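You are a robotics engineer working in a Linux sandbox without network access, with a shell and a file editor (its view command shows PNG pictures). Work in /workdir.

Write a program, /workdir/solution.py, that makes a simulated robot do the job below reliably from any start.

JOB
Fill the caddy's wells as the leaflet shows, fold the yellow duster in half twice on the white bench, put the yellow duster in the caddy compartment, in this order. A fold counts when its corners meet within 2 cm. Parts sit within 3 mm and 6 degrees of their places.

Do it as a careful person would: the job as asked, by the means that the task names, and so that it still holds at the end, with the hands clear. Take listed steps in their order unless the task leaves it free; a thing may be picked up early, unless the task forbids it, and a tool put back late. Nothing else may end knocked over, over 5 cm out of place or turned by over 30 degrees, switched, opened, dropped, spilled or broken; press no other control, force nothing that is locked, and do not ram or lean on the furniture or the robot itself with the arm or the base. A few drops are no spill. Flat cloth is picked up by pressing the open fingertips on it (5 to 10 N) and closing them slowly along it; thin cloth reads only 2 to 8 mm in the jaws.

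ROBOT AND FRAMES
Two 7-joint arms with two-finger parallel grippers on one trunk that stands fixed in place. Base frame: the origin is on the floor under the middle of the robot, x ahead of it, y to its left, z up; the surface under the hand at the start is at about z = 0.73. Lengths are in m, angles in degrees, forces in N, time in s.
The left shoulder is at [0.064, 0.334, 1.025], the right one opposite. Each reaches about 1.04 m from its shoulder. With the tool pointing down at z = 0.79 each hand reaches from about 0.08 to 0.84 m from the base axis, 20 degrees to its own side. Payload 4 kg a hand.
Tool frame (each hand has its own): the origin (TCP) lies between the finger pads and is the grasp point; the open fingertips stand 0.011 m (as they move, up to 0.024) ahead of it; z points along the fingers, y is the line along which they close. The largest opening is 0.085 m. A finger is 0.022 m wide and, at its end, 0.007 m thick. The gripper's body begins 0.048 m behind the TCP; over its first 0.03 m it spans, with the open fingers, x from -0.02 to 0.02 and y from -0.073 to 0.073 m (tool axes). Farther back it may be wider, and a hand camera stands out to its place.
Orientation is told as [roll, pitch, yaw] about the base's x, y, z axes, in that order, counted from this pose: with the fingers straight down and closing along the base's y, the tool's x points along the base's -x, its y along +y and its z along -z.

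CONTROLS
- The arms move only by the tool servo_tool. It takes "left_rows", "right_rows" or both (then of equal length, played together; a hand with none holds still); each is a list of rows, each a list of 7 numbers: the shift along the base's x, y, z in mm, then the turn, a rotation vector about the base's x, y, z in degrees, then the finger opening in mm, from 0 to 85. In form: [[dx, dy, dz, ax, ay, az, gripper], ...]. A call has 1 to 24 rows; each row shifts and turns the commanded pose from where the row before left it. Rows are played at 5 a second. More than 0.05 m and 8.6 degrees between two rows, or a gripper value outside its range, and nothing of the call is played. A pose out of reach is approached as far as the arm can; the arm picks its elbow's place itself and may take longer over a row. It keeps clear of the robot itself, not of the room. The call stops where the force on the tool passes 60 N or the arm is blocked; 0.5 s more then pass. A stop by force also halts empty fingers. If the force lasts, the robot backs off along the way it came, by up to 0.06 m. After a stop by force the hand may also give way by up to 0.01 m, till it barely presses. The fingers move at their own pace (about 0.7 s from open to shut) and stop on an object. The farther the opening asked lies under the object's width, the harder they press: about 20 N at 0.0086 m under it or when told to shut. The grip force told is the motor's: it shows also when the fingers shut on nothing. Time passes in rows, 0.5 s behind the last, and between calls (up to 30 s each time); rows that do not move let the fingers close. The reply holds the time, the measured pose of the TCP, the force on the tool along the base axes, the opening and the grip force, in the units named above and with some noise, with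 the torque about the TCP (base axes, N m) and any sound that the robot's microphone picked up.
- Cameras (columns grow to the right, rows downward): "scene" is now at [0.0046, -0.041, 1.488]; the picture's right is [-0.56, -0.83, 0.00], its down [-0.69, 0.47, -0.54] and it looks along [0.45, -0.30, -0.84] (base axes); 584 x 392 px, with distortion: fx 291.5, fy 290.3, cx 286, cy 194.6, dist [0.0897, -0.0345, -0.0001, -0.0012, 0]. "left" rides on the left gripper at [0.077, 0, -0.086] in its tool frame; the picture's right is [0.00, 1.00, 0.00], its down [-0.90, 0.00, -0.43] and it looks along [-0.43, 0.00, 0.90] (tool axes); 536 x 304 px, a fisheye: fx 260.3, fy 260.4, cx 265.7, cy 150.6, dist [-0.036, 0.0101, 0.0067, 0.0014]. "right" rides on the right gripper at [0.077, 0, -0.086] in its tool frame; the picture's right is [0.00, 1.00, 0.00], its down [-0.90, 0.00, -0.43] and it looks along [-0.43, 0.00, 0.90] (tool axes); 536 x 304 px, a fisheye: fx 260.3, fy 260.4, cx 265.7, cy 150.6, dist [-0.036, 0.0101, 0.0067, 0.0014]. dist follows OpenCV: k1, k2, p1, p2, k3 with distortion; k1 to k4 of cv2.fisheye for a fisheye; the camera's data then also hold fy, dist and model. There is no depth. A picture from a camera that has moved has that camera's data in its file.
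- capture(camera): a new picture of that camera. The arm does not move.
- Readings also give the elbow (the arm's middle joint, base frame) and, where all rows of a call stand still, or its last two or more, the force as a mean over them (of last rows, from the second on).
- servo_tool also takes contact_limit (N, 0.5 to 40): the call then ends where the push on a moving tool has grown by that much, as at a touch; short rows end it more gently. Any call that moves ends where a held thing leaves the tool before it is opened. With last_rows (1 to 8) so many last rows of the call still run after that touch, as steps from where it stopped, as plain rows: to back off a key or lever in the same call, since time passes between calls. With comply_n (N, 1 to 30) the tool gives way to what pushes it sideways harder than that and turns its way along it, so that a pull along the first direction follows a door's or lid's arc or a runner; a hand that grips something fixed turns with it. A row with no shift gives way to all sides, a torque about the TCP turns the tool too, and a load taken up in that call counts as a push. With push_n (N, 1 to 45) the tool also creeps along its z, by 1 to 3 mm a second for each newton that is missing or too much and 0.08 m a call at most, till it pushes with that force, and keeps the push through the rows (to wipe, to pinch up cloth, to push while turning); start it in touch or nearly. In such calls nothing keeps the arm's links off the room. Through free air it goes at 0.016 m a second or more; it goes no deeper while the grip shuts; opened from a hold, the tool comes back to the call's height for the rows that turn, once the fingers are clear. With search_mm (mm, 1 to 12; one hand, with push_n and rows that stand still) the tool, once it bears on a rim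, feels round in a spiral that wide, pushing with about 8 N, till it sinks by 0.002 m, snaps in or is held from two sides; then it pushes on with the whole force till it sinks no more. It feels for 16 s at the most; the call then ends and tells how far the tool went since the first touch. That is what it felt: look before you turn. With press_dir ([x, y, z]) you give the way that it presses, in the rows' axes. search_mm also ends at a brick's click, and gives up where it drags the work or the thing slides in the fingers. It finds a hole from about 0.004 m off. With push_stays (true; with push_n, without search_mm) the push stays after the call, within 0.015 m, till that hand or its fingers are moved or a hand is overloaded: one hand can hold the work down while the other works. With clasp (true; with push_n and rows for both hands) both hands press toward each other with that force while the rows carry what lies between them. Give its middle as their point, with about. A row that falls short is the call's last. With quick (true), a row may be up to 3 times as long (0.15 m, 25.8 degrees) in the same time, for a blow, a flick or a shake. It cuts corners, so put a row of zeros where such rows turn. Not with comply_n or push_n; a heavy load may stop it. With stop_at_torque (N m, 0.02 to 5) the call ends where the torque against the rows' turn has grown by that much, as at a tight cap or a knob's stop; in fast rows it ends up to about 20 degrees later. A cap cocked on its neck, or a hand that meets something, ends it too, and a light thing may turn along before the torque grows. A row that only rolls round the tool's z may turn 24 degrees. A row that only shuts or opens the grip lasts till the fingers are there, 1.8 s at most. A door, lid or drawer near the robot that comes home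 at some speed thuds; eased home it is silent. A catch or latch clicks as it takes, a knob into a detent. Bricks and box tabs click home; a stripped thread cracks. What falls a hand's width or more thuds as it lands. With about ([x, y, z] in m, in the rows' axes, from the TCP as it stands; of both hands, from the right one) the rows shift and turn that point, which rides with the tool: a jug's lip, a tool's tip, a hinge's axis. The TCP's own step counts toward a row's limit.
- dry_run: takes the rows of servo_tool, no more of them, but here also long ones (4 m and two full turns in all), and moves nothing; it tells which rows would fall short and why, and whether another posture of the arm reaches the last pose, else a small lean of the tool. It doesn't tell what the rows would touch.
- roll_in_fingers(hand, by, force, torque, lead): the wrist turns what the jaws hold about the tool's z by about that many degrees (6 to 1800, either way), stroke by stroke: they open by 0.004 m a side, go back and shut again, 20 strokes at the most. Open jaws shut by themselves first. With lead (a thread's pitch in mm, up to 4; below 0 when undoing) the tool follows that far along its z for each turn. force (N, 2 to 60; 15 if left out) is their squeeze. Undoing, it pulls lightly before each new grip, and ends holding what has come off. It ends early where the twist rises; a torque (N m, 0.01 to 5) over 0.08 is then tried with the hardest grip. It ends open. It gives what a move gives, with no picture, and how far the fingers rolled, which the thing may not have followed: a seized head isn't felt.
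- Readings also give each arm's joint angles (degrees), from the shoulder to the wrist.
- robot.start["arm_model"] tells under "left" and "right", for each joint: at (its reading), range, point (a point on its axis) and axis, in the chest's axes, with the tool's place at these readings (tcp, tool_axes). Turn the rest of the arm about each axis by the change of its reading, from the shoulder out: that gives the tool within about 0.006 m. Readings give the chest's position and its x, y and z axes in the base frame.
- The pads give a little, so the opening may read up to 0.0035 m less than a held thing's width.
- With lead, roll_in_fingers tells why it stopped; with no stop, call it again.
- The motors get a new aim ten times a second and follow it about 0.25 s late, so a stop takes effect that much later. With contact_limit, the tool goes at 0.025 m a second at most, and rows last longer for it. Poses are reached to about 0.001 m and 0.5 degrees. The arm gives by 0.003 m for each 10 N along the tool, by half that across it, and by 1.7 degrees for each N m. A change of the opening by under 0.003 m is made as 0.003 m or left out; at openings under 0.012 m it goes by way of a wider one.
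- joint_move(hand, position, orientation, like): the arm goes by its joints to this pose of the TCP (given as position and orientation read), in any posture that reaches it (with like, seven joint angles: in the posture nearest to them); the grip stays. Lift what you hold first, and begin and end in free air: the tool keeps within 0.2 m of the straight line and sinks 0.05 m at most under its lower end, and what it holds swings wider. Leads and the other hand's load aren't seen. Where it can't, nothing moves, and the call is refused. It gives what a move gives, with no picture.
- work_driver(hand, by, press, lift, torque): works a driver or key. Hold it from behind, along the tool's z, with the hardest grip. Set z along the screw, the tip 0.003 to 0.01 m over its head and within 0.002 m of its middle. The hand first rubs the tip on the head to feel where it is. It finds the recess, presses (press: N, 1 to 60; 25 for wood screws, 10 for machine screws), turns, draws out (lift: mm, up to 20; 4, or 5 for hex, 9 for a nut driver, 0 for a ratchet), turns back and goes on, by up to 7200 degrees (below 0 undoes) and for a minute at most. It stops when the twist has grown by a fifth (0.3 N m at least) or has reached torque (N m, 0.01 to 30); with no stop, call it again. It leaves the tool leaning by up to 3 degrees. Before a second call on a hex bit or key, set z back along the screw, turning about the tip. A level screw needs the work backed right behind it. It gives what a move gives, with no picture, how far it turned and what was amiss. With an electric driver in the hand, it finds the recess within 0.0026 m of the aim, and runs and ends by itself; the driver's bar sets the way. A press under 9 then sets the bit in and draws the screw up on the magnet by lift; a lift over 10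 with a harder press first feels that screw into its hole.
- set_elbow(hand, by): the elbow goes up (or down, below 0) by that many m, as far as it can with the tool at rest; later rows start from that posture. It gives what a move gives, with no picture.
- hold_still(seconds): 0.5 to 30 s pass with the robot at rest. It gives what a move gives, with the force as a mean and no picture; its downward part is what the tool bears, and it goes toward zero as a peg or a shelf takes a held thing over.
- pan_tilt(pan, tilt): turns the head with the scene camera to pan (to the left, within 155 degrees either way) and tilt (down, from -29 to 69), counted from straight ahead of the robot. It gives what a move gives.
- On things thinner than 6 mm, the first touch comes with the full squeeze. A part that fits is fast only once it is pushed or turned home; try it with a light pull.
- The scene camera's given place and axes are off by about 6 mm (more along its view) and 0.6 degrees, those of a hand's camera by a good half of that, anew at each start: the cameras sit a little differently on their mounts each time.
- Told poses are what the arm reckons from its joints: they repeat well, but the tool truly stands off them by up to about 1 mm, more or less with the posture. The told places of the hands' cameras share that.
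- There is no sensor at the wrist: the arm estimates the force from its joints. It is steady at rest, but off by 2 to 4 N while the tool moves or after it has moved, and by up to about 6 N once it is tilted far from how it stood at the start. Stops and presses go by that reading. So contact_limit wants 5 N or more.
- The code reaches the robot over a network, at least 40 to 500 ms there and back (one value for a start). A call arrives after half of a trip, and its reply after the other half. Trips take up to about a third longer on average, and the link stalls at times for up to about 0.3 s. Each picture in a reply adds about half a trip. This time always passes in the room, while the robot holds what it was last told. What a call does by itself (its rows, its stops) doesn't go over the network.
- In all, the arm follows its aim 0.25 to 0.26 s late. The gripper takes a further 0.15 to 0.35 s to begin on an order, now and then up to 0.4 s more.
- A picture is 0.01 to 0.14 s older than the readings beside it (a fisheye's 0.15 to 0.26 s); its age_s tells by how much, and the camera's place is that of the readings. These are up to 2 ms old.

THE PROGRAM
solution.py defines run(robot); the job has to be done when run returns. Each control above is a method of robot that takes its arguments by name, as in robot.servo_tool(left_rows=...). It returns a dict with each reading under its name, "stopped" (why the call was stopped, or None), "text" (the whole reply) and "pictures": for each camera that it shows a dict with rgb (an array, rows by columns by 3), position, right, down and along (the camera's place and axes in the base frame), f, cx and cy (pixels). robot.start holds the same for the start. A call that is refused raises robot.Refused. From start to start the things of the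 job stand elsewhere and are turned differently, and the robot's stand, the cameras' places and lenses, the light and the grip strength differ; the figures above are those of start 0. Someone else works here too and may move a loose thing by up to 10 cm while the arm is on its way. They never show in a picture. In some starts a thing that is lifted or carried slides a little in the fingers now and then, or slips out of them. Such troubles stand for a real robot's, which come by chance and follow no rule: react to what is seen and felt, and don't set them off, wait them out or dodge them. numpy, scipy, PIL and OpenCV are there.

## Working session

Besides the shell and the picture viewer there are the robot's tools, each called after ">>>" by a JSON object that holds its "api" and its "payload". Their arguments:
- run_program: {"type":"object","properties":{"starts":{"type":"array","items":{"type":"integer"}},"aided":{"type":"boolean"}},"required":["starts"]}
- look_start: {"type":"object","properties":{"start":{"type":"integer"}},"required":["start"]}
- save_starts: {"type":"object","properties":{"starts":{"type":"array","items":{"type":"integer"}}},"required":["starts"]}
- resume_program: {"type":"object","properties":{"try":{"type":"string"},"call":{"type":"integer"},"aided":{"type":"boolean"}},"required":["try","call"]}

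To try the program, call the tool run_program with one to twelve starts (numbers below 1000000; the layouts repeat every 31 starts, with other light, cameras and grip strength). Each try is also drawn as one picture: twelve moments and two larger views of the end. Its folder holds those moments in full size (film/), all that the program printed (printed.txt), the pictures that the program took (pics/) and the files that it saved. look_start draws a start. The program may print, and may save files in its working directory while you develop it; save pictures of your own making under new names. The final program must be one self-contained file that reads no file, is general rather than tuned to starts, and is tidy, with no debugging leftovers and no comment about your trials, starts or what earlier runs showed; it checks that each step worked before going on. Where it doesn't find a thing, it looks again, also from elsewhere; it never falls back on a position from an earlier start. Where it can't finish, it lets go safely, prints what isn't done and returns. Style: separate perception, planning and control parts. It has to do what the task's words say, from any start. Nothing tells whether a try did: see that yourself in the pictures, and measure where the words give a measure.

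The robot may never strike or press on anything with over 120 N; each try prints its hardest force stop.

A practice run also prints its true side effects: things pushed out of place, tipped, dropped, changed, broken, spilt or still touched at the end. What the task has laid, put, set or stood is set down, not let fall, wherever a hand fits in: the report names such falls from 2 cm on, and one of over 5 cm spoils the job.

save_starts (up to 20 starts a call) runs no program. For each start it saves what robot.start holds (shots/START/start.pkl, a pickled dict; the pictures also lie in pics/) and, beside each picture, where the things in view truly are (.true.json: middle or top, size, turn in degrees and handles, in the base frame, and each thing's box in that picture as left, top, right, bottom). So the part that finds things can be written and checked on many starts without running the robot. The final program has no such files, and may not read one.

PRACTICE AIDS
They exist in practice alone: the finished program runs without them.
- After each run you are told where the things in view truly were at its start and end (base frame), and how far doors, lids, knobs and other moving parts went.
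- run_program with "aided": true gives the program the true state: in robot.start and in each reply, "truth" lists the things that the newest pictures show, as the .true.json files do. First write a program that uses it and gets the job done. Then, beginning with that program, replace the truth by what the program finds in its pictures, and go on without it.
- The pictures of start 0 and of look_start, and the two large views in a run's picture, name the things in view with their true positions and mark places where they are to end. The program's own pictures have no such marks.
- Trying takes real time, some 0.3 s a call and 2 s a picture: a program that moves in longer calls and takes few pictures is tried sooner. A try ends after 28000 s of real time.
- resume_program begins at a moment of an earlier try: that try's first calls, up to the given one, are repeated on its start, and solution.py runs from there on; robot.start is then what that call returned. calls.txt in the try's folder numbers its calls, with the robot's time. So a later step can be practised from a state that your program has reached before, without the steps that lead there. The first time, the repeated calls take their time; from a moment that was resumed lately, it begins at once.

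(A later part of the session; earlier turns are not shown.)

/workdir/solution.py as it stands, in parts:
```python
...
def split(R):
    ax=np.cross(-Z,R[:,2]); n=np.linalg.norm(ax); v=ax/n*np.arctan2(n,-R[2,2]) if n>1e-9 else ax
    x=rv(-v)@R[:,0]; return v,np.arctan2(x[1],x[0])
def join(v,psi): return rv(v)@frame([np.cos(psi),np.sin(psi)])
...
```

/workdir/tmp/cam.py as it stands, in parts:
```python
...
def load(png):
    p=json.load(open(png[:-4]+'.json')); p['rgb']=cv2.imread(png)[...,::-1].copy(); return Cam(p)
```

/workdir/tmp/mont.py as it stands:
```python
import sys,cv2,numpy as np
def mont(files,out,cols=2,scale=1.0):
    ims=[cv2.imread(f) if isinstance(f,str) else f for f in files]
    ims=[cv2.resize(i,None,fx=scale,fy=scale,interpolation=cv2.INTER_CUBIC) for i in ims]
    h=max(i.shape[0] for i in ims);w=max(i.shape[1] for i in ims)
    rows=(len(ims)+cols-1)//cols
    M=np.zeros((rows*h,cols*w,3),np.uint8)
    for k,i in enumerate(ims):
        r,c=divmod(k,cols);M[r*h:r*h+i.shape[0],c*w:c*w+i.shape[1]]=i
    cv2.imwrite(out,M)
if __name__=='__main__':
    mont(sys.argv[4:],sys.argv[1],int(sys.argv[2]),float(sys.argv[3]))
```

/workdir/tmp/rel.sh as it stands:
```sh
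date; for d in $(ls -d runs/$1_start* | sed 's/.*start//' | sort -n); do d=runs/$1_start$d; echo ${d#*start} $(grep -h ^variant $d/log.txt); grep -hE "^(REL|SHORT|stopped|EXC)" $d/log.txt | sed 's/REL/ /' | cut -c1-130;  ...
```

```bash
cd /workdir && bash tmp/rel.sh 013; L=""; for s in 8 39 101 132; do L="$L $(ls runs/013_start$s/pics/*_left.png | tail -n +2 | sed -n '1p;2p;4p;6p')"; done; python3 tmp/mont.py tmp/m.png 4 0.85 $L
```

```text
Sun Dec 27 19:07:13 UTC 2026
8 variant 1 0.035 10 0 45
  fold1 (-6 -140 1) (-255 -138 1) (-257 -140 1) (-8 -136 2) max 252
SHORT right [-0.041 -0.013 -0.007]
SHORT left [-0.005  0.009  0.019]
SHORT right [-0.007 -0.021  0.046]
SHORT left [-0.003  0.004  0.028]
SHORT right [-0.006 -0.014  0.051]
SHORT left [ 0.014  0.014 -0.006]
SHORT right [ 0.009  0.004 -0.007]
  pinched (-6 -140 1) (-255 -138 1) (-257 -140 1) (-8 -136 2) max 252
  lift (-6 -140 1) (-255 -138 1) (-257 -140 1) (-8 -136 2) max 252
  over (-6 -140 1) (-255 -138 1) (-257 -140 1) (-8 -136 2) max 252
  down (-6 -140 1) (-255 -138 1) (-257 -140 1) (-8 -136 2) max 252
  open (-6 -140 1) (-255 -138 1) (-257 -140 1) (-8 -136 2) max 252
  end (-6 -140 1) (-255 -138 1) (-257 -140 1) (-8 -136 2) max 252
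firml 2.4/2  firmr 2.4/3  firml 42.0/0  firmr 41.6/0  upl 0.0/20  upr 0.0/14  
39 variant 1 0.035 10 1.5 0
  fold1 (1 -129 1) (-248 -136 1) (-265 -141 1) (-19 -155 1) max 266
SHORT right [-0.042 -0.011 -0.005]
SHORT left [-0.011  0.018  0.045]
SHORT right [-0.008 -0.025  0.055]
SHORT left [-0.007  0.011  0.051]
SHORT right [-0.008 -0.02   0.068]
SHORT left [ 0.014  0.013 -0.006]
  pinched (1 -129 1) (-248 -136 1) (-265 -141 1) (-19 -155 1) max 266
  lift (1 -129 1) (-248 -136 1) (-265 -141 1) (-19 -155 1) max 266
  over (1 -129 1) (-248 -136 1) (-265 -141 1) (-19 -155 1) max 266
  down (1 -129 1) (-248 -136 1) (-265 -141 1) (-19 -155 1) max 266
  open (1 -129 1) (-248 -136 1) (-265 -141 1) (-19 -155 1) max 266
  end (1 -129 1) (-248 -136 1) (-265 -141 1) (-19 -155 1) max 266
firml 1.7/37  firmr 2.3/3  firml 41.3/0  firmr 41.6/0  upl 0.0/21  upr 0.0/27  
70 variant 1 0.045 15 0.5 30
  fold1 (-4 -136 1) (-253 -140 1) (-258 -139 1) (-11 -136 1) max 255
SHORT right [-0.042 -0.012 -0.006]
SHORT left [-0.003  0.009  0.019]
SHORT right [-0.004 -0.016  0.04 ]
SHORT left [-0.001  0.002  0.016]
SHORT right [-0.004 -0.008  0.033]
SHORT left [ 0.021  0.019 -0.008]
SHORT right [ 0.013  0.011 -0.009]
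  pinched (-1 -143 1) (-252 -136 1) (-257 -135 2) (-8 -141 2) max 255
  lift (1 -130 1) (-248 -127 1) (-250 -127 2) (-5 -122 3) max 252
  over (-98 -117 21) (-248 -127 1) (-250 -127 2) (-105 -112 33) max 154
  down (-136 -119 20) (-249 -127 1) (-250 -127 2) (-144 -110 22) max 116
  open (-179 -129 38) (-248 -128 1) (-250 -127 1) (-188 -122 37) max 80
SHORT left [-0.006 -0.002 -0.01 ]
  end (-228 -129 3) (-248 -128 1) (-250 -127 1) (-237 -120 3) max 22
firml 2.1/7  firmr 2.1/21  firml 52.1/4  firmr 51.1/0  upl 2.9/40  upr 0.0/25  
101 variant 0 0.035 10 0 45
  fold1 (-4 -140 1) (-254 -139 1) (-256 -140 2) (-8 -134 2) max 252
SHORT right [-0.019  0.005 -0.003]
EXC Refused('row 2 steps farther than a row can; nothing moved')
firml 2.1/34  firmr 2.3/5  
132 variant 0 0.045 10 1.5 0
  fold1 (-4 -141 1) (-253 -139 1) (-255 -139 2) (-8 -137 2) max 252
SHORT left [-0.009  0.005 -0.007]
SHORT right [-0.017  0.005 -0.005]
SHORT left [-0.001  0.003  0.012]
stopped stopped in row 11 (left hand): the held thing left the tool; the commanded pose is now the measured one
  pinched (-18 -142 1) (-261 -138 1) (-263 -139 2) (-20 -139 2) max 245
  lift (-26 -129 23) (-267 -136 1) (-268 -138 2) (-30 -122 23) max 243
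  over (-145 -136 49) (-267 -136 1) (-268 -138 2) (-137 -117 17) max 133
  down (-203 -131 28) (-281 -134 1) (-283 -134 1) (-185 -120 3) max 99
  open (-211 -132 22) (-281 -134 1) (-283 -134 1) (-181 -116 4) max 104
SHORT left [ 0.    -0.    -0.078]
  end (-211 -132 22) (-281 -134 1) (-283 -134 1) (-181 -115 4) max 104
firml 2.5/4  firmr 2.5/4  firml 20.5/0  upl 1.4/30  
163 variant 0 0.028 15 0.5 30
  fold1 (-4 -137 1) (-254 -141 1) (-257 -143 1) (-10 -133 2) max 253
SHORT right [-0.019  0.003 -0.003]
  pinched (-38 -130 21) (-255 -141 1) (-257 -144 1) (-40 -115 41) max 223
SHORT left [-0.003 -0.002 -0.012]
  lift (-22 -135 16) (-260 -145 1) (-262 -148 1) (-35 -134 44) max 241
SHORT left [0.029 0.031 0.02 ]
  over (-50 -159 1) (-260 -145 1) (-262 -148 1) (-182 -116 67) max 212
EXC Refused('row 1 steps farther than a row can; nothing moved')
firml 2.3/5  firmr 2.1/5  firml 2.3/7  upl 2.1/6  
```

View /workdir/tmp/m.png

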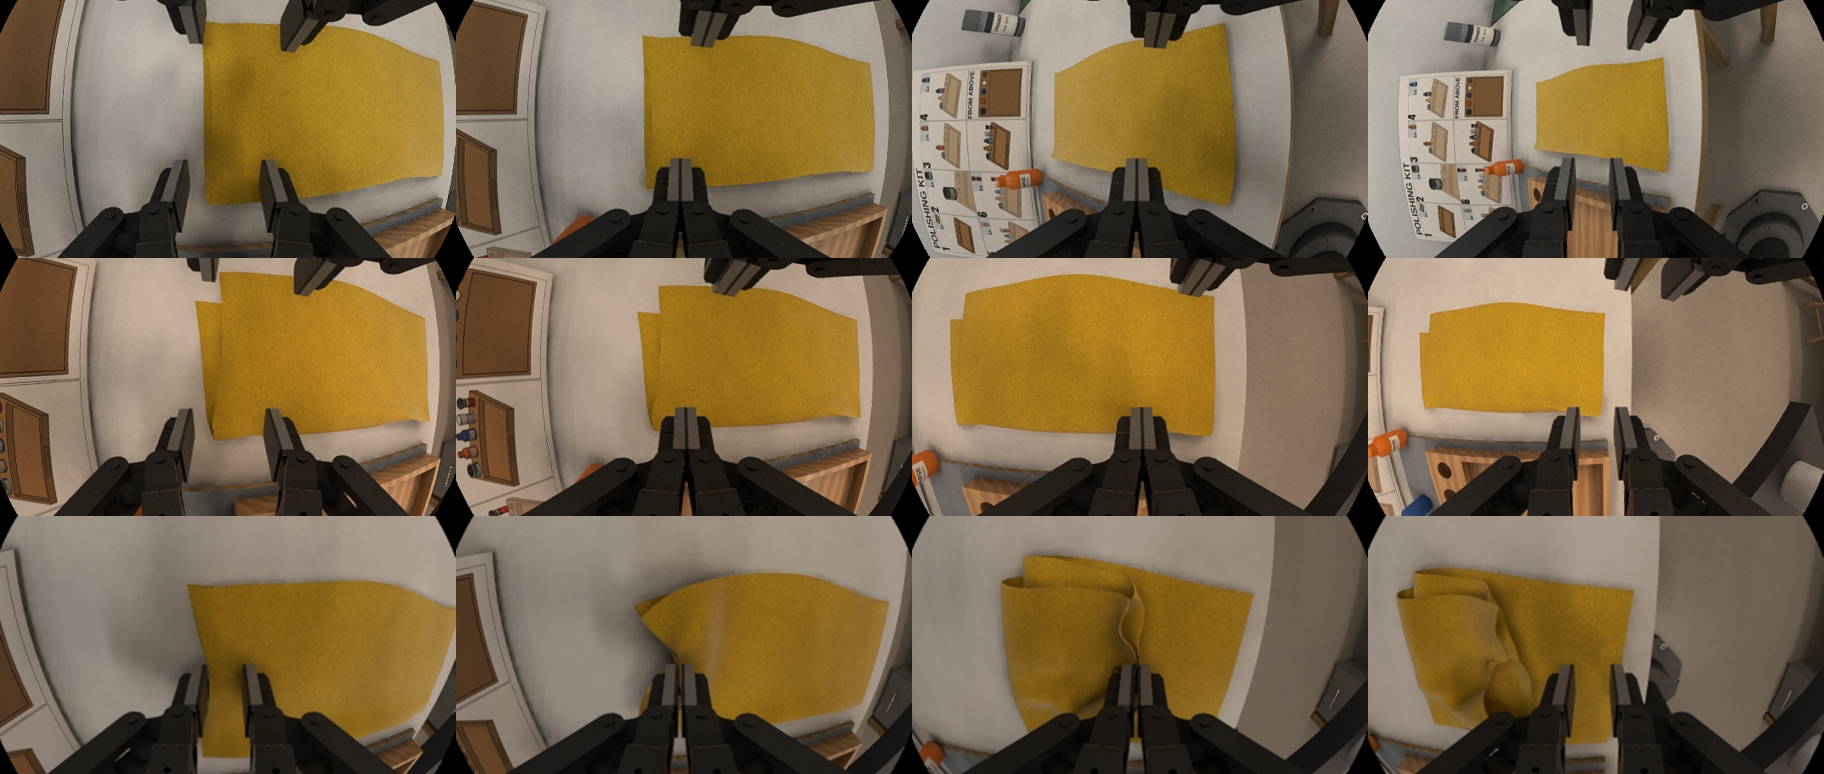

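```bash
cd /workdir && L="$(ls runs/013_start70/pics/*_left.png | tail -n +2) $(ls runs/013_start70/pics/*_right.png | tail -n +2)"; python3 tmp/mont.py tmp/m.png 3 1.0 $L; cut -c1-190 runs/013_start70/log.txt | tail -n +9 | grep -v "^REL\|\[\["; sed -n 14,26p runs/013_start70/calls.txt | cut -c1-300
```

```text
SHORT left [-0.003  0.009  0.019]
SHORT right [-0.004 -0.016  0.04 ]
SHORT left [-0.001  0.002  0.016]
SHORT right [-0.004 -0.008  0.033]
pressed left t 64.9 p [0.659 0.011 0.752] err [0. 0. 0.] w 0.0587 gf 3.8 f [-4.3, 3.4, 13.3] q [ 20  56  -6  79 -12  25  33]
pressed right t 64.9 p [ 0.715 -0.057  0.757] err [0. 0. 0.] w 0.0572 gf 0.1 f [0.4, -1.5, -0.2] q [ 22  82  21  10 -27  92 -65]
SHORT left [ 0.021  0.019 -0.008]
SHORT right [ 0.013  0.011 -0.009]
firm left t 68.5 p [0.66  0.01  0.753] err [0. 0. 0.] w 0.0521 gf 4.9 f [-1.2, 6.2, 12.4] q [ 22  56  -4  80 -12  24  31]
firm right t 68.5 p [ 0.713 -0.059  0.758] err [-1.1 -0.3  0.2] w 0.0511 gf 0.0 f [6.4, -2.8, -1.0] q [ 20  86  21   2 -28  98 -66]
up left t 71.6 p [ 0.645 -0.001  0.773] err [ -5.03   -0.058 -10.4  ] w 0.0029 gf 40.6 f [-2.5, 4.2, -0.3] q [ 23  53  -5  80 -13  27  29]
up right t 71.6 p [ 0.705 -0.069  0.786] err [ 1.994  0.896 -2.308] w 0.0 gf 25.0 f [2.7, -5.0, -3.2] q [ 24  72  22  30 -27  83 -58]
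SHORT left [-0.006 -0.002 -0.01 ]
14 51.0 s servo_tool
15 51.2 s capture
16 54.9 s servo_tool
17 57.8 s servo_tool
18 58.9 s servo_tool
19 61.9 s servo_tool
20 63.0 s servo_tool
21 64.9 s servo_tool
22 66.7 s servo_tool
23 68.5 s hold_still
24 68.8 s capture
25 69.1 s capture
26 71.6 s servo_tool
```

View /workdir/tmp/m.png

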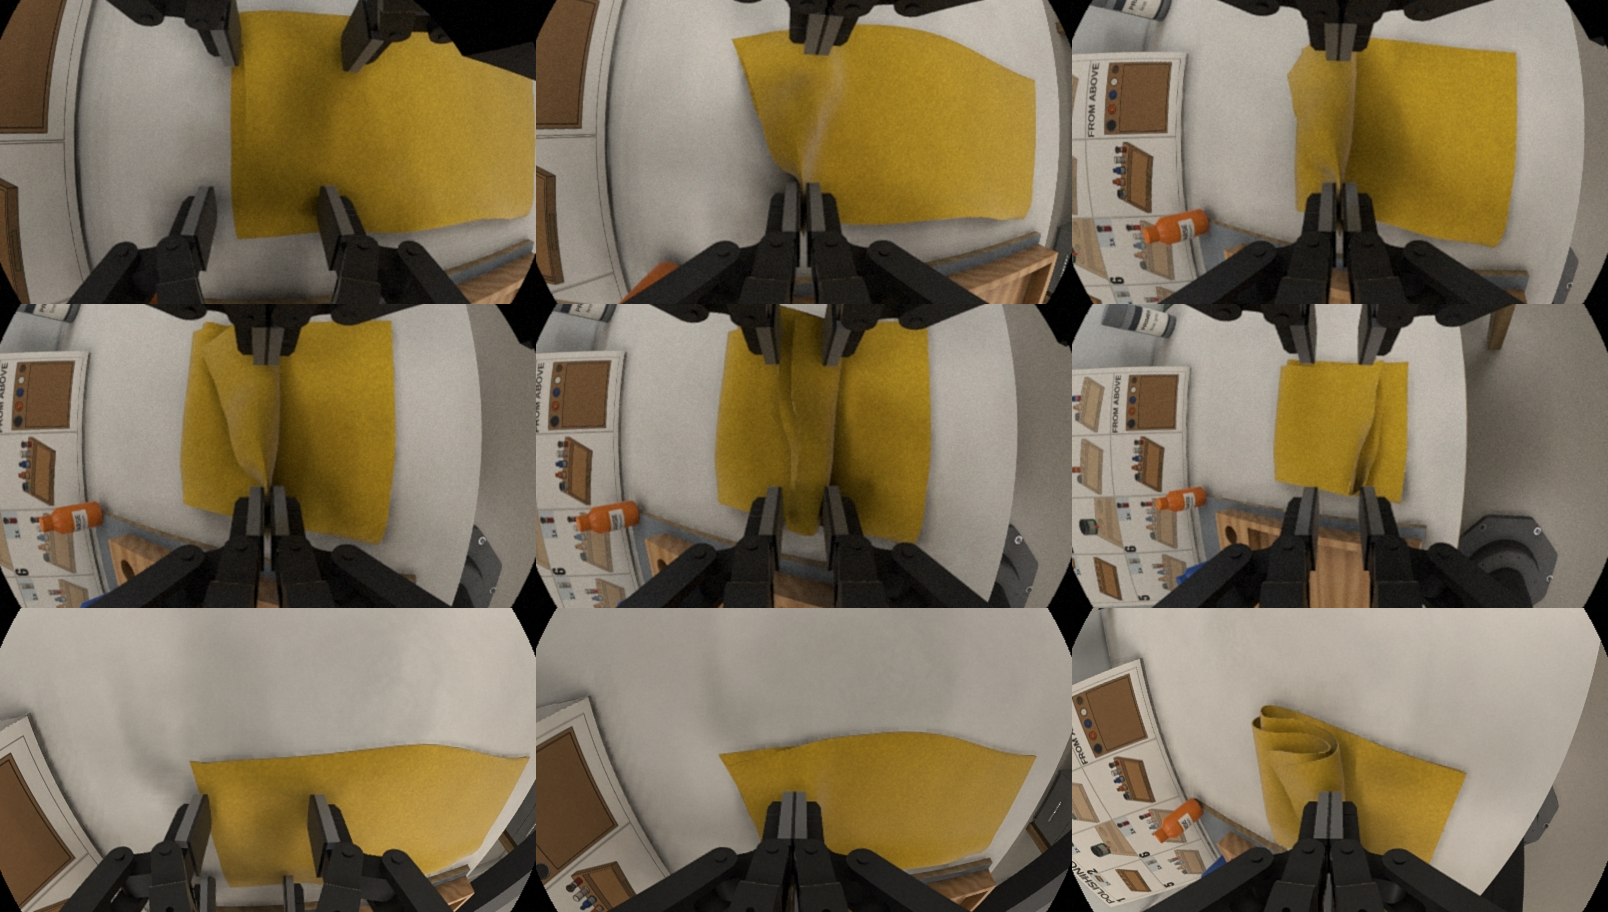

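```bash
cd /workdir && python3 - <<'EOF'
import pickle,numpy as np
s=pickle.load(open('shots/0/start.pkl','rb'))
for h in ('left','right'):
    m=s['arm_model'][h]
    print(h, type(m), m.keys() if isinstance(m,dict) else len(m))
    for k,v in m.items(): print('  ',k,v)
print([k for k in s])
EOF
cat tmp/tab.py | head -30; grep -l dry_run runs/*/calls.txt | head -3
```

```text
left <class 'dict'> dict_keys(['at', 'range', 'point', 'axis', 'slides', 'tcp', 'tool_axes'])
   at [47.68, 20.71, 1.44, 74.23, -0.54, 84.96, 133.62]
   range [[-175.0, 175.0], [-126.0, 126.0], [-175.0, 175.0], [2.0, 145.0], [-175.0, 175.0], [-117.0, 117.0], [-175.0, 175.0]]
   point [[0.06, 0.33, -0.1284], [0.064, 0.3336, 0.0], [0.1188, 0.2829, 0.1968], [0.1643, 0.2235, 0.3935], [0.3031, 0.069, 0.3756], [0.3759, -0.0074, 0.3665], [0.376, -0.0079, 0.199]]
   axis [[0.0, 0.0, -1.0], [0.7394, 0.6733, 0.0], [0.2381, -0.2615, 0.9354], [0.7234, 0.6904, 0.0089], [0.6884, -0.7202, -0.0859], [0.7229, 0.691, -0.0005], [0.001, -0.0018, -1.0]]
   slides [False, False, False, False, False, False, False]
   tcp [0.3761, -0.0081, 0.057]
   tool_axes [[-1.0, -0.0015, -0.001], [-0.0015, 1.0, -0.0018], [0.001, -0.0018, -1.0]]
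right <class 'dict'> dict_keys(['at', 'range', 'point', 'axis', 'slides', 'tcp', 'tool_axes'])
   at [-16.24, 9.88, 24.0, 99.69, -4.29, 71.3, -138.7]
   range [[-175.0, 175.0], [-126.0, 126.0], [-175.0, 175.0], [2.0, 145.0], [-175.0, 175.0], [-117.0, 117.0], [-175.0, 175.0]]
   point [[0.06, -0.33, -0.1284], [0.0585, -0.3352, 0.0], [0.0914, -0.3514, 0.2073], [0.1301, -0.3566, 0.4141], [0.2826, -0.482, 0.3468], [0.3581, -0.548, 0.3129], [0.3584, -0.5478, 0.1454]]
   axis [[0.0, 0.0, 1.0], [0.2796, 0.9601, 0.0], [-0.1648, 0.048, -0.9852], [0.6401, 0.7651, -0.0698], [-0.712, 0.6249, 0.3204], [0.6599, 0.7514, 0.001], [-0.0009, -0.0006, 1.0]]
   slides [False, False, False, False, False, False, False]
   tcp [0.3585, -0.5477, 0.0034]
   tool_axes [[-1.0, -0.0001, -0.0009], [-0.0001, 1.0, 0.0006], [0.0009, 0.0006, -1.0]]
['stopped', 'text', 'time', 'left_position', 'left_orientation', 'left_ft_force', 'left_torque', 'left_gripper_width', 'left_gripper_force', 'left_joint angles', 'left_elbow', 'right_position', 'right_orientation', 'right_ft_force', 'right_torque', 'right_gripper_width', 'right_gripper_force', 'right_joint angles', 'right_elbow', 'chest position', 'chest axes', 'head pan, tilt', 'pictures', 'arm_model']
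import json,sys,pickle,glob,os
import numpy as np
def truth(s):
    T={}
    for c in ('scene','left','right'):
        f=f'shots/{s}/pics/000_{c}.true.json'
        if os.path.exists(f):
            for t in json.load(open(f))['things']: T.setdefault(t['name'],t)
    return T
if __name__=='__main__':
  for s in map(int,sys.argv[1:]):
    T=truth(s); d=pickle.load(open(f'shots/{s}/start.pkl','rb'))
    print('---',s,d['left_position'],d['left_orientation'],d['right_position'],d['right_orientation'],d['head pan, tilt'])
    for n,t in sorted(T.items()):
        if 'duster' in n: print('  ',n,t['centre'],[c[:2] for c in t['own_corners']],t['top_z'],t['lies_open'])
        else: print('  ',n,t.get('centre',t.get('top')),t.get('size'),t.get('yaw'),t.get('tilt'),{k:v for k,v in t.items() if k not in('name','centre','top','size','yaw','tilt','box','foot_top_z')} or '')
runs/004_start0/calls.txt
```

```bash
mkdir -p /workdir/src && cd /workdir && cat > exp/lib.py <<'EOF'
import os, time
from collections import namedtuple
import cv2
import numpy as np
from scipy.spatial.transform import Rotation

START=int(os.getcwd().split('start')[-1].split('_')[0]) if 'start' in os.getcwd() else 0
LOG=open('log.txt','w')
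def log(*a):
    with np.printoptions(precision=3,suppress=True,linewidth=200): print(*a,file=LOG,flush=True)
def truth(o): return {t['name']:t for t in o.get('truth',[])}

HANDS = ("left", "right")
UP = np.array([0.0, 0.0, 1.0])
SHOULDER = {"left": np.array([0.06, 0.33, 1.025]), "right": np.array([0.06, -0.33, 1.025])}
WRIST_BACK = 0.31
STRETCH = (0.28, 0.703)
Pose = namedtuple("Pose", "p R")
def unit(v):
    v = np.asarray(v, float); return v / np.linalg.norm(v)
def flat(v): return np.array([v[0], v[1], 0.0])
def wrap(a): return (a + np.pi) % (2 * np.pi) - np.pi
def turn(v): return Rotation.from_rotvec(v).as_matrix()
def turn_vector(R): return Rotation.from_matrix(R).as_rotvec()
def heading(v): return np.arctan2(v[1], v[0])
def along(a): return np.array([np.cos(a), np.sin(a), 0.0])
def tool_frame(side, tilt=0.0):
    x = unit(flat(side)); y = np.cross(-UP, x); t = np.radians(tilt)
    return np.column_stack([x * np.cos(t) + UP * np.sin(t), y, x * np.sin(t) - UP * np.cos(t)])
def swing_twist(R):
    axis = np.cross(-UP, R[:, 2]); size = np.linalg.norm(axis)
    swing = axis / size * np.arctan2(size, -R[2, 2]) if size > 1e-9 else axis
    return swing, heading(turn(-swing) @ R[:, 0])
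def fingertip(w): return np.sqrt(0.0575**2 - (w / 2 - 0.0057)**2) - 0.033
def wrist(hand, pose): return pose.p - WRIST_BACK * pose.R[:, 2] - SHOULDER[hand]
def in_reach(hand, pose): return STRETCH[0] <= np.linalg.norm(wrist(hand, pose)) <= STRETCH[1]
def wrist_roll(hand, pose): return wrap(swing_twist(pose.R)[1] - heading(wrist(hand, pose)))
def within_reach(hand, point, R, local):
    """The pose that puts a tool point on a world point, leaning no more than the reach asks."""
    pose = Pose(point - R @ local, R)
    arm = wrist(hand, pose)
    axis = unit(np.cross(-R[:, 2], -arm)) * (1 if np.linalg.norm(arm) > STRETCH[1] else -1)
    for lean in np.radians(np.arange(0, 60, 0.5)):
        Q = turn(axis * lean) @ R
        pose = Pose(point - Q @ local, Q)
        if in_reach(hand, pose): break
    return pose
def hand_points(w):
    P = []
    for sx in (-1, 1):
        for sy in (-1, 1):
            t = fingertip(w)
            P += [(0.011*sx, (w/2+0.007)*sy, t), (0.011*sx, (w/2+0.013)*sy, t-0.012), (0.014*sx, (w/2+0.028)*sy, t-0.045),
                  (0.02*sx, (0.055+w*0.21)*sy, -0.048), (0.02*sx, (0.055+w*0.21)*sy, -0.085), (0.038*sx, 0.043*sy, -0.09), (0.04*sx, 0.04*sy, -0.15), (0.04*sx, 0.04*sy, -0.35)]
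        P += [(0.105, 0.025*sx, -0.075), (0.06, 0.025*sx, -0.06), (0.105, 0.025*sx, -0.125)]
    return np.array(P)

class Rig:
    def __init__(self, robot):
        self.robot = robot
        self.read(robot.start)
        self.aim = dict(self.pose)
        self.opening = {h: min(0.085, self.width(h)) if self.width(h) > 0.012 else 0.0 for h in HANDS}
    def read(self, reply):
        self.reply = reply
        self.pose = {h: Pose(np.array(reply[h + "_position"]),
                             Rotation.from_euler("xyz", reply[h + "_orientation"], degrees=True).as_matrix() @ np.diag([-1.0, 1, -1])) for h in HANDS}
    def width(self, h): return self.reply[h + "_gripper_width"]
    def say(s, t, ns=HANDS):
        for n in ns: log(t,n,'t',s.reply['time'],'p',s.pose[n].p,'err',(s.pose[n].p-s.aim[n].p)*1000,'w',s.width(n),'gf',s.reply[n+'_gripper_force'],'f',s.reply[n+'_ft_force'],'tq',s.reply[n+'_torque'],'q',np.round(s.reply[n+'_joint angles']).astype(int))
    def wait(self, seconds): self.read(self.robot.hold_still(seconds=seconds))
    def rows(self, hand, track):
        rows, last = [], self.aim[hand]
        for pose, opening in track:
            rows.append([*((pose.p - last.p) * 1000).tolist(), *np.degrees(turn_vector(pose.R @ last.R.T)).tolist(), float(opening * 1000)])
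            last = pose
        return rows
    def play(self, tracks, **options):
        count = len(next(iter(tracks.values())))
        for first in range(0, count, 24):
            part = {h: track[first:first + 24] for h, track in tracks.items()}
            self.read(self.robot.servo_tool(**{h + "_rows": self.rows(h, t) for h, t in part.items()}, **options))
            for h, t in part.items(): self.aim[h], self.opening[h] = t[-1]
            stopped = self.reply["stopped"]
            if not stopped and "push_n" not in options and self.astray(tracks):
                self.wait(0.5)
                if self.astray(tracks): stopped = "fell short"; self.say('SHORT', tracks)
            if stopped:
                log('stopped', stopped[:120]); self.aim.update({h: self.pose[h] for h in tracks})
                return stopped
    def astray(self, hands): return any(np.linalg.norm(self.pose[h].p - self.aim[h].p) > 0.009 for h in hands)
    def between(self, hand, goal):
        start = self.aim[hand]
        (s0, t0), (s1, t1) = swing_twist(start.R), swing_twist(goal.R)
        joint = np.radians(self.reply[hand + "_joint angles"][6]) * (-1 if hand == "left" else 1)
        roll = joint + wrap(wrist_roll(hand, start) - joint)
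        twist = wrist_roll(hand, goal) - roll + wrap(heading(wrist(hand, goal)) - heading(wrist(hand, start)))
        if abs(wrap(twist)) < 0.4: twist = wrap(twist)
        at = lambda u: Pose(start.p + (goal.p - start.p) * u, turn(s0 + (s1 - s0) * u) @ tool_frame(along(t0 + twist * u)))
        return at, np.linalg.norm(goal.p - start.p), np.degrees(np.hypot(np.linalg.norm(s1 - s0), twist))
    def move(self, goals, step=0.04, opening=None, **options):
        ways = {h: self.between(h, g) for h, g in goals.items()}
        count = int(max(max(d / step, a / 7.5) for _, d, a in ways.values())) + 1
        shares = [*(np.arange(1, count + 1) / count), 1.0]
        return self.play({h: [(at(u), self.opening[h] if opening is None else opening) for u in shares] for h, (at, _, _) in ways.items()}, **options)
    def shift(self, hands, by, **k): return self.move({h: Pose(self.aim[h].p + by, self.aim[h].R) for h in hands}, **k)
    def grip(self, hands, opening, rows=3, **options): return self.play({h: [(self.aim[h], opening)] * rows for h in hands}, **options)
    def settle(self, hands):
        self.wait(0.5); self.aim.update({h: self.pose[h] for h in hands})

Pinch = namedtuple("Pinch", "anchor inward R width step")
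def pinch_pose(g, w, lift=0.0):
    R = turn(np.cross(g.inward, UP) * np.arctan(g.step / (w + 0.007))) @ g.R
    edge = -0.011 * np.sign(g.R[2, 0]) if abs(g.R[2, 0]) > 0.03 else 0.0
    return Pose(g.anchor + UP * lift - R @ [edge, np.sign(R[:, 1] @ g.inward) * w / 2, fingertip(w)], R)
def plan_pinch(hand, anchor, inward, width, step=0.0, prefer=None, tilt0=0):
    """prefer: side toward which the wrist should lean by tilt0"""
    best = None
    for sign in (1, -1):
        side = np.cross(UP, inward) * sign
        want = -tilt0 * np.sign(side @ prefer) if prefer is not None else 0
        for tilt in np.arange(-35, 51, 1.0):
            g = Pinch(anchor, inward, tool_frame(side, tilt), width, step); pose = pinch_pose(g, width)
            roll = abs(np.degrees(wrist_roll(hand, pose)))
            if in_reach(hand, pose) and roll < 150:
                cost = abs(tilt - want) + roll * 0.1
                if best is None or cost < best[0]: best = cost, g, tilt
    log('pinch', hand, best and best[2])
    return best[1]
def pinch(rig, grips, force=6, last=0.012):
    hands = list(grips)
    rig.move({h: pinch_pose(g, g.width, 0.05) for h, g in grips.items()}, opening=grips[hands[0]].width)
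    rig.settle(hands)
    rig.move({h: pinch_pose(g, g.width, 0.004) for h, g in grips.items()}, step=0.012)
    rig.settle(hands)
    rig.move({h: pinch_pose(g, g.width, 0.003) for h, g in grips.items()})
    rig.grip(hands, grips[hands[0]].width, 6, push_n=force, press_dir=[0, 0, -1])
    sink = {}
    for h, g in grips.items():
        sink[h] = rig.pose[h].p[2] - pinch_pose(g, g.width).p[2] - 0.0003 * force
        rig.aim[h] = pinch_pose(g, g.width, sink[h])
    rig.say('pressed', hands); log('sink', sink)
    w0 = grips[hands[0]].width
    widths = np.linspace(w0, last, int(round((w0 - last) / 0.007)) + 1)
    for a, b in zip(widths, widths[1:]):
        rig.play({h: [(pinch_pose(g, b, sink[h]), a), (pinch_pose(g, b, sink[h]), b)] for h, g in grips.items()})
    rig.say('gathered', hands)
    free = {h: Pose(pinch_pose(g, last, sink[h] + 0.0003 * force + 0.001).p + g.inward * last / 2, pinch_pose(g, last).R) for h, g in grips.items()}
    rig.play({h: [(free[h], last), (free[h], 0.0), (free[h], 0.0)] for h in hands})
    for _ in range(5):
        before = [rig.width(h) for h in hands]; rig.wait(1.0)
        if np.allclose(before, [rig.width(h) for h in hands], atol=0.0003): break
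    rig.say('firm', hands)
    return {h: (rig.aim[h].R.T @ (g.anchor - rig.aim[h].p), rig.aim[h].R) for h, g in grips.items()}
def carry(rig, holds, way, step=0.012, floor=0.734):
    """way: list of {hand: (point, turn vector)}; the first is where the hands are"""
    tracks = {h: [] for h in holds}
    for a, b in zip(way, way[1:]):
        count = int(max(max(np.linalg.norm(b[h][0] - a[h][0]) / step, np.degrees(np.linalg.norm(b[h][1] - a[h][1])) / 4) for h in holds)) + 1
        for u in np.arange(1, count + 1) / count:
            for h, (local, R) in holds.items():
                pose = within_reach(h, a[h][0] + (b[h][0] - a[h][0]) * u, turn(a[h][1] + (b[h][1] - a[h][1]) * u) @ R, local)
                low = (hand_points(0.02)[[i for i in range(38) if hand_points(0.02)[i][2]<0]] @ pose.R[2]).min() + pose.p[2]
                tracks[h].append((Pose(pose.p + UP * max(0, floor - low), pose.R), 0.0))
    return rig.play(tracks)
def lean_of(R, d): return np.arctan2(-R[:, 2] @ d, -R[2, 2])
def fold_way(grips, holds, targets, d, lean, low=0.012, arch=0.75):
    way = []
    for s, z, l in [(0, 0, 0), (0.05, 0.25, 0), (0.25, 0.8, 0.25), (0.5, 1, 0.6), (0.75, 0.72, 0.9), (0.92, 0.32, 1), (1, 0, 1)]:
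        way.append({})
        for h, g in grips.items():
            span = targets[h] - g.anchor
            way[-1][h] = (g.anchor + span * s + UP * (z * arch * np.linalg.norm(span) / 2 + low * s), np.cross(UP, d) * (np.radians(lean) - lean_of(holds[h][1], d)) * l)
    return way
class Lab:
    def __init__(s, robot):
        s.r = robot; s.tr = truth(robot.start); b = s.tr['white bench']; s.o = np.array(b['top'])
        s.fw = along(np.radians(b['yaw'] + 90)); s.lf = np.cross(UP, s.fw)
    def B(s, x, y): return s.o + s.fw * x + s.lf * y
    def rel(s, tag, cam='left'):
        d = truth(s.r.capture(camera=cam)).get('yellow duster')
        if not d: log('REL', tag, 'not seen'); return
        c0 = np.array(d['own_corners']); c = (c0 - s.o) @ np.array([s.fw, s.lf, UP]).T * 1000; D = np.linalg.norm(c[:, None] - c[None], axis=2)
        log('REL', tag, ' '.join('(%d %d %d)' % tuple(np.round(x)) for x in c), 'max', round(D.max()), 'top', round(d['top_z'] * 1000 - 730)); return c0
def run(robot):
    try: run2(robot)
    except Exception as x:
        import traceback; log('EXC', traceback.format_exc()[-400:].replace('\n', ' | '))
EOF
cat > exp/e10.py <<'EOF'
def mirror(p, c, d): return p - 2 * d * ((p - c) @ d)
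def run2(robot):
    T=Rig(robot); L=Lab(robot); c=np.array(L.tr['yellow duster']['own_corners']); c[:,2]=0.731
    i=START//31
    phiL,phiR,lean=[(0,0,45),(30,90,55),(30,45,45),(0,0,0),(30,90,30),(30,45,20)][i%6]
    v2=['tube0','mid0','tube90','mid0e','tube0','third0'][i%6]
    log('variant',phiL,phiR,lean,v2)
    d=unit(c[0]+c[1]-c[2]-c[3]); w=0.044; grips={}; tg={}
    for h,k,o,t,phi in (('left',3,2,0,phiL),('right',2,3,1,phiR)):
        e=unit(c[o]-c[k]); dd=unit(c[t]-c[k]); f=np.radians(phi); inw=unit(d*np.cos(f)+np.cross(UP,d)*np.sign(np.cross(UP,d)@e)*np.sin(f))
        a=c[k]+dd*(0.004+(w+0.007)*np.cos(f)+0.011*np.sin(f))+e*(0.004+(w+0.007)*np.sin(f)+0.011*np.cos(f))
        grips[h]=plan_pinch(h,a,inw,w); tg[h]=mirror(a,(c[k]+c[t])/2,dd)
    T.move({h:pinch_pose(g,w,0.17) for h,g in grips.items()})
    H=pinch(T,grips); L.rel('pinched','right')
    carry(T,H,fold_way(grips,H,tg,d,lean)); T.say('up'); L.rel('down','right')
    T.grip(HANDS,0.025); L.rel('open','right')
    T.shift(HANDS,d*0.05+UP*0.005,step=0.008); T.shift(HANDS,UP*0.08,step=0.02); c=L.rel('fold1','right')
    T.move({'left':Pose(L.B(-0.15,0.2)+UP*0.25,tool_frame(L.fw))})
    # fold 2: right end to the left
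    a0,a1=(c[1]+c[2])/2,(c[0]+c[3])/2; a0[2]=a1[2]=0.732; d2=unit(a1-a0); e=np.cross(UP,d2); e*=np.sign(e@-d); h='right'
    if v2=='tube0': g=plan_pinch(h,a0+e*0.10+d2*0.045,d2,0.057,0.002)
    if v2=='third0': g=plan_pinch(h,a0+e*0.08+d2*0.055,d2,0.044)
    if v2=='mid0': g=plan_pinch(h,a0+e*0.06+d2*0.055,d2,0.044)
    if v2=='mid0e': g=plan_pinch(h,a0+e*0.06+d2*0.04,d2,0.052,0.002)
    if v2=='tube90': g=plan_pinch(h,a0+e*0.085+d2*0.016,-e,0.055,0.002,prefer=-d2,tilt0=15)
    grips={h:g}; tg={h:mirror(g.anchor,(a0+a1)/2,d2)}
    T.move({h:pinch_pose(g,g.width,0.10)})
    H=pinch(T,grips); L.rel('pinched2','right')
    way=fold_way(grips,H,tg,d2,45)
    carry(T,H,way[:3]); L.rel('lift2','right');  carry(T,H,way[2:]); T.say('up',[h]); L.rel('down2','right'); robot.capture(camera='scene')
    T.grip([h],0.025)
    T.shift([h],d2*0.05+UP*0.005,step=0.008); T.shift([h],UP*0.08,step=0.02); c=L.rel('fold2','right')
EOF
cat exp/lib.py exp/e10.py > solution.py; python3 tmp/tab.py 0 2 3 4 | grep -E "^---|duster|bench|caddy "
```

```text
--- 0 [0.3762, -0.008, 1.0818] [-0.1, -0.1, 0.1] [0.3589, -0.5475, 1.0283] [0.0, 0.0, 0.0] [-34.1, 57.0]
   caddy compartment [0.333, -0.197, 0.745] [0.222, 0.17] -90.0 None 
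   white bench [0.497, -0.377, 0.73] [0.71, 0.58] -90.0 None 
   wooden caddy [0.359, -0.197, 0.752] [0.24, 0.24, 0.026] -90.0 0 
   yellow duster [0.426, -0.558, 0.73] [[0.309, -0.417], [0.285, -0.665], [0.535, -0.692], [0.559, -0.444]] 0.731 1.0
--- 2 [0.484, 0.2489, 1.0] [0.0, -0.2, 0.0] [0.4393, -0.1343, 1.0607] [-0.1, 0.1, 0.0] [8.7, 58.4]
   caddy compartment [0.41, 0.061, 0.745] [0.222, 0.17] -45.0 None 
   white bench [0.653, 0.049, 0.73] [0.71, 0.58] -45.0 None 
   wooden caddy [0.429, 0.079, 0.752] [0.24, 0.24, 0.026] -45.0 0 
   yellow duster [0.687, -0.095, 0.73] [[0.504, -0.093], [0.678, -0.273], [0.861, -0.099], [0.688, 0.08]] 0.731 1.0
--- 3 [0.5003, 0.3337, 1.0126] [0.0, 0.0, 0.0] [0.5199, -0.156, 0.9984] [0.0, 0.0, 0.0] [5.0, 54.9]
   caddy compartment [0.481, 0.132, 0.745] [0.222, 0.17] -45.0 None 
   white bench [0.724, 0.12, 0.73] [0.71, 0.58] -45.0 None 
   wooden caddy [0.499, 0.15, 0.752] [0.24, 0.24, 0.026] -45.0 0 
   yellow duster [0.758, -0.025, 0.73] [[0.575, -0.023], [0.749, -0.202], [0.932, -0.029], [0.758, 0.151]] 0.731 1.0
--- 4 [0.4594, 0.29, 1.0564] [-0.1, 0.0, 0.0] [0.5336, -0.1029, 0.9957] [0.0, 0.0, 0.0] [3.5, 57.7]
   caddy compartment [0.383, 0.081, 0.745] [0.222, 0.17] -47.0 None 
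   white bench [0.653, 0.049, 0.73] [0.71, 0.58] -45.0 None 
   wooden caddy [0.402, 0.099, 0.752] [0.24, 0.24, 0.026] -47.0 0 
   yellow duster [0.732, -0.155, 0.73] [[0.554, -0.114], [0.685, -0.326], [0.901, -0.195], [0.769, 0.017]] 0.731 1.0
```

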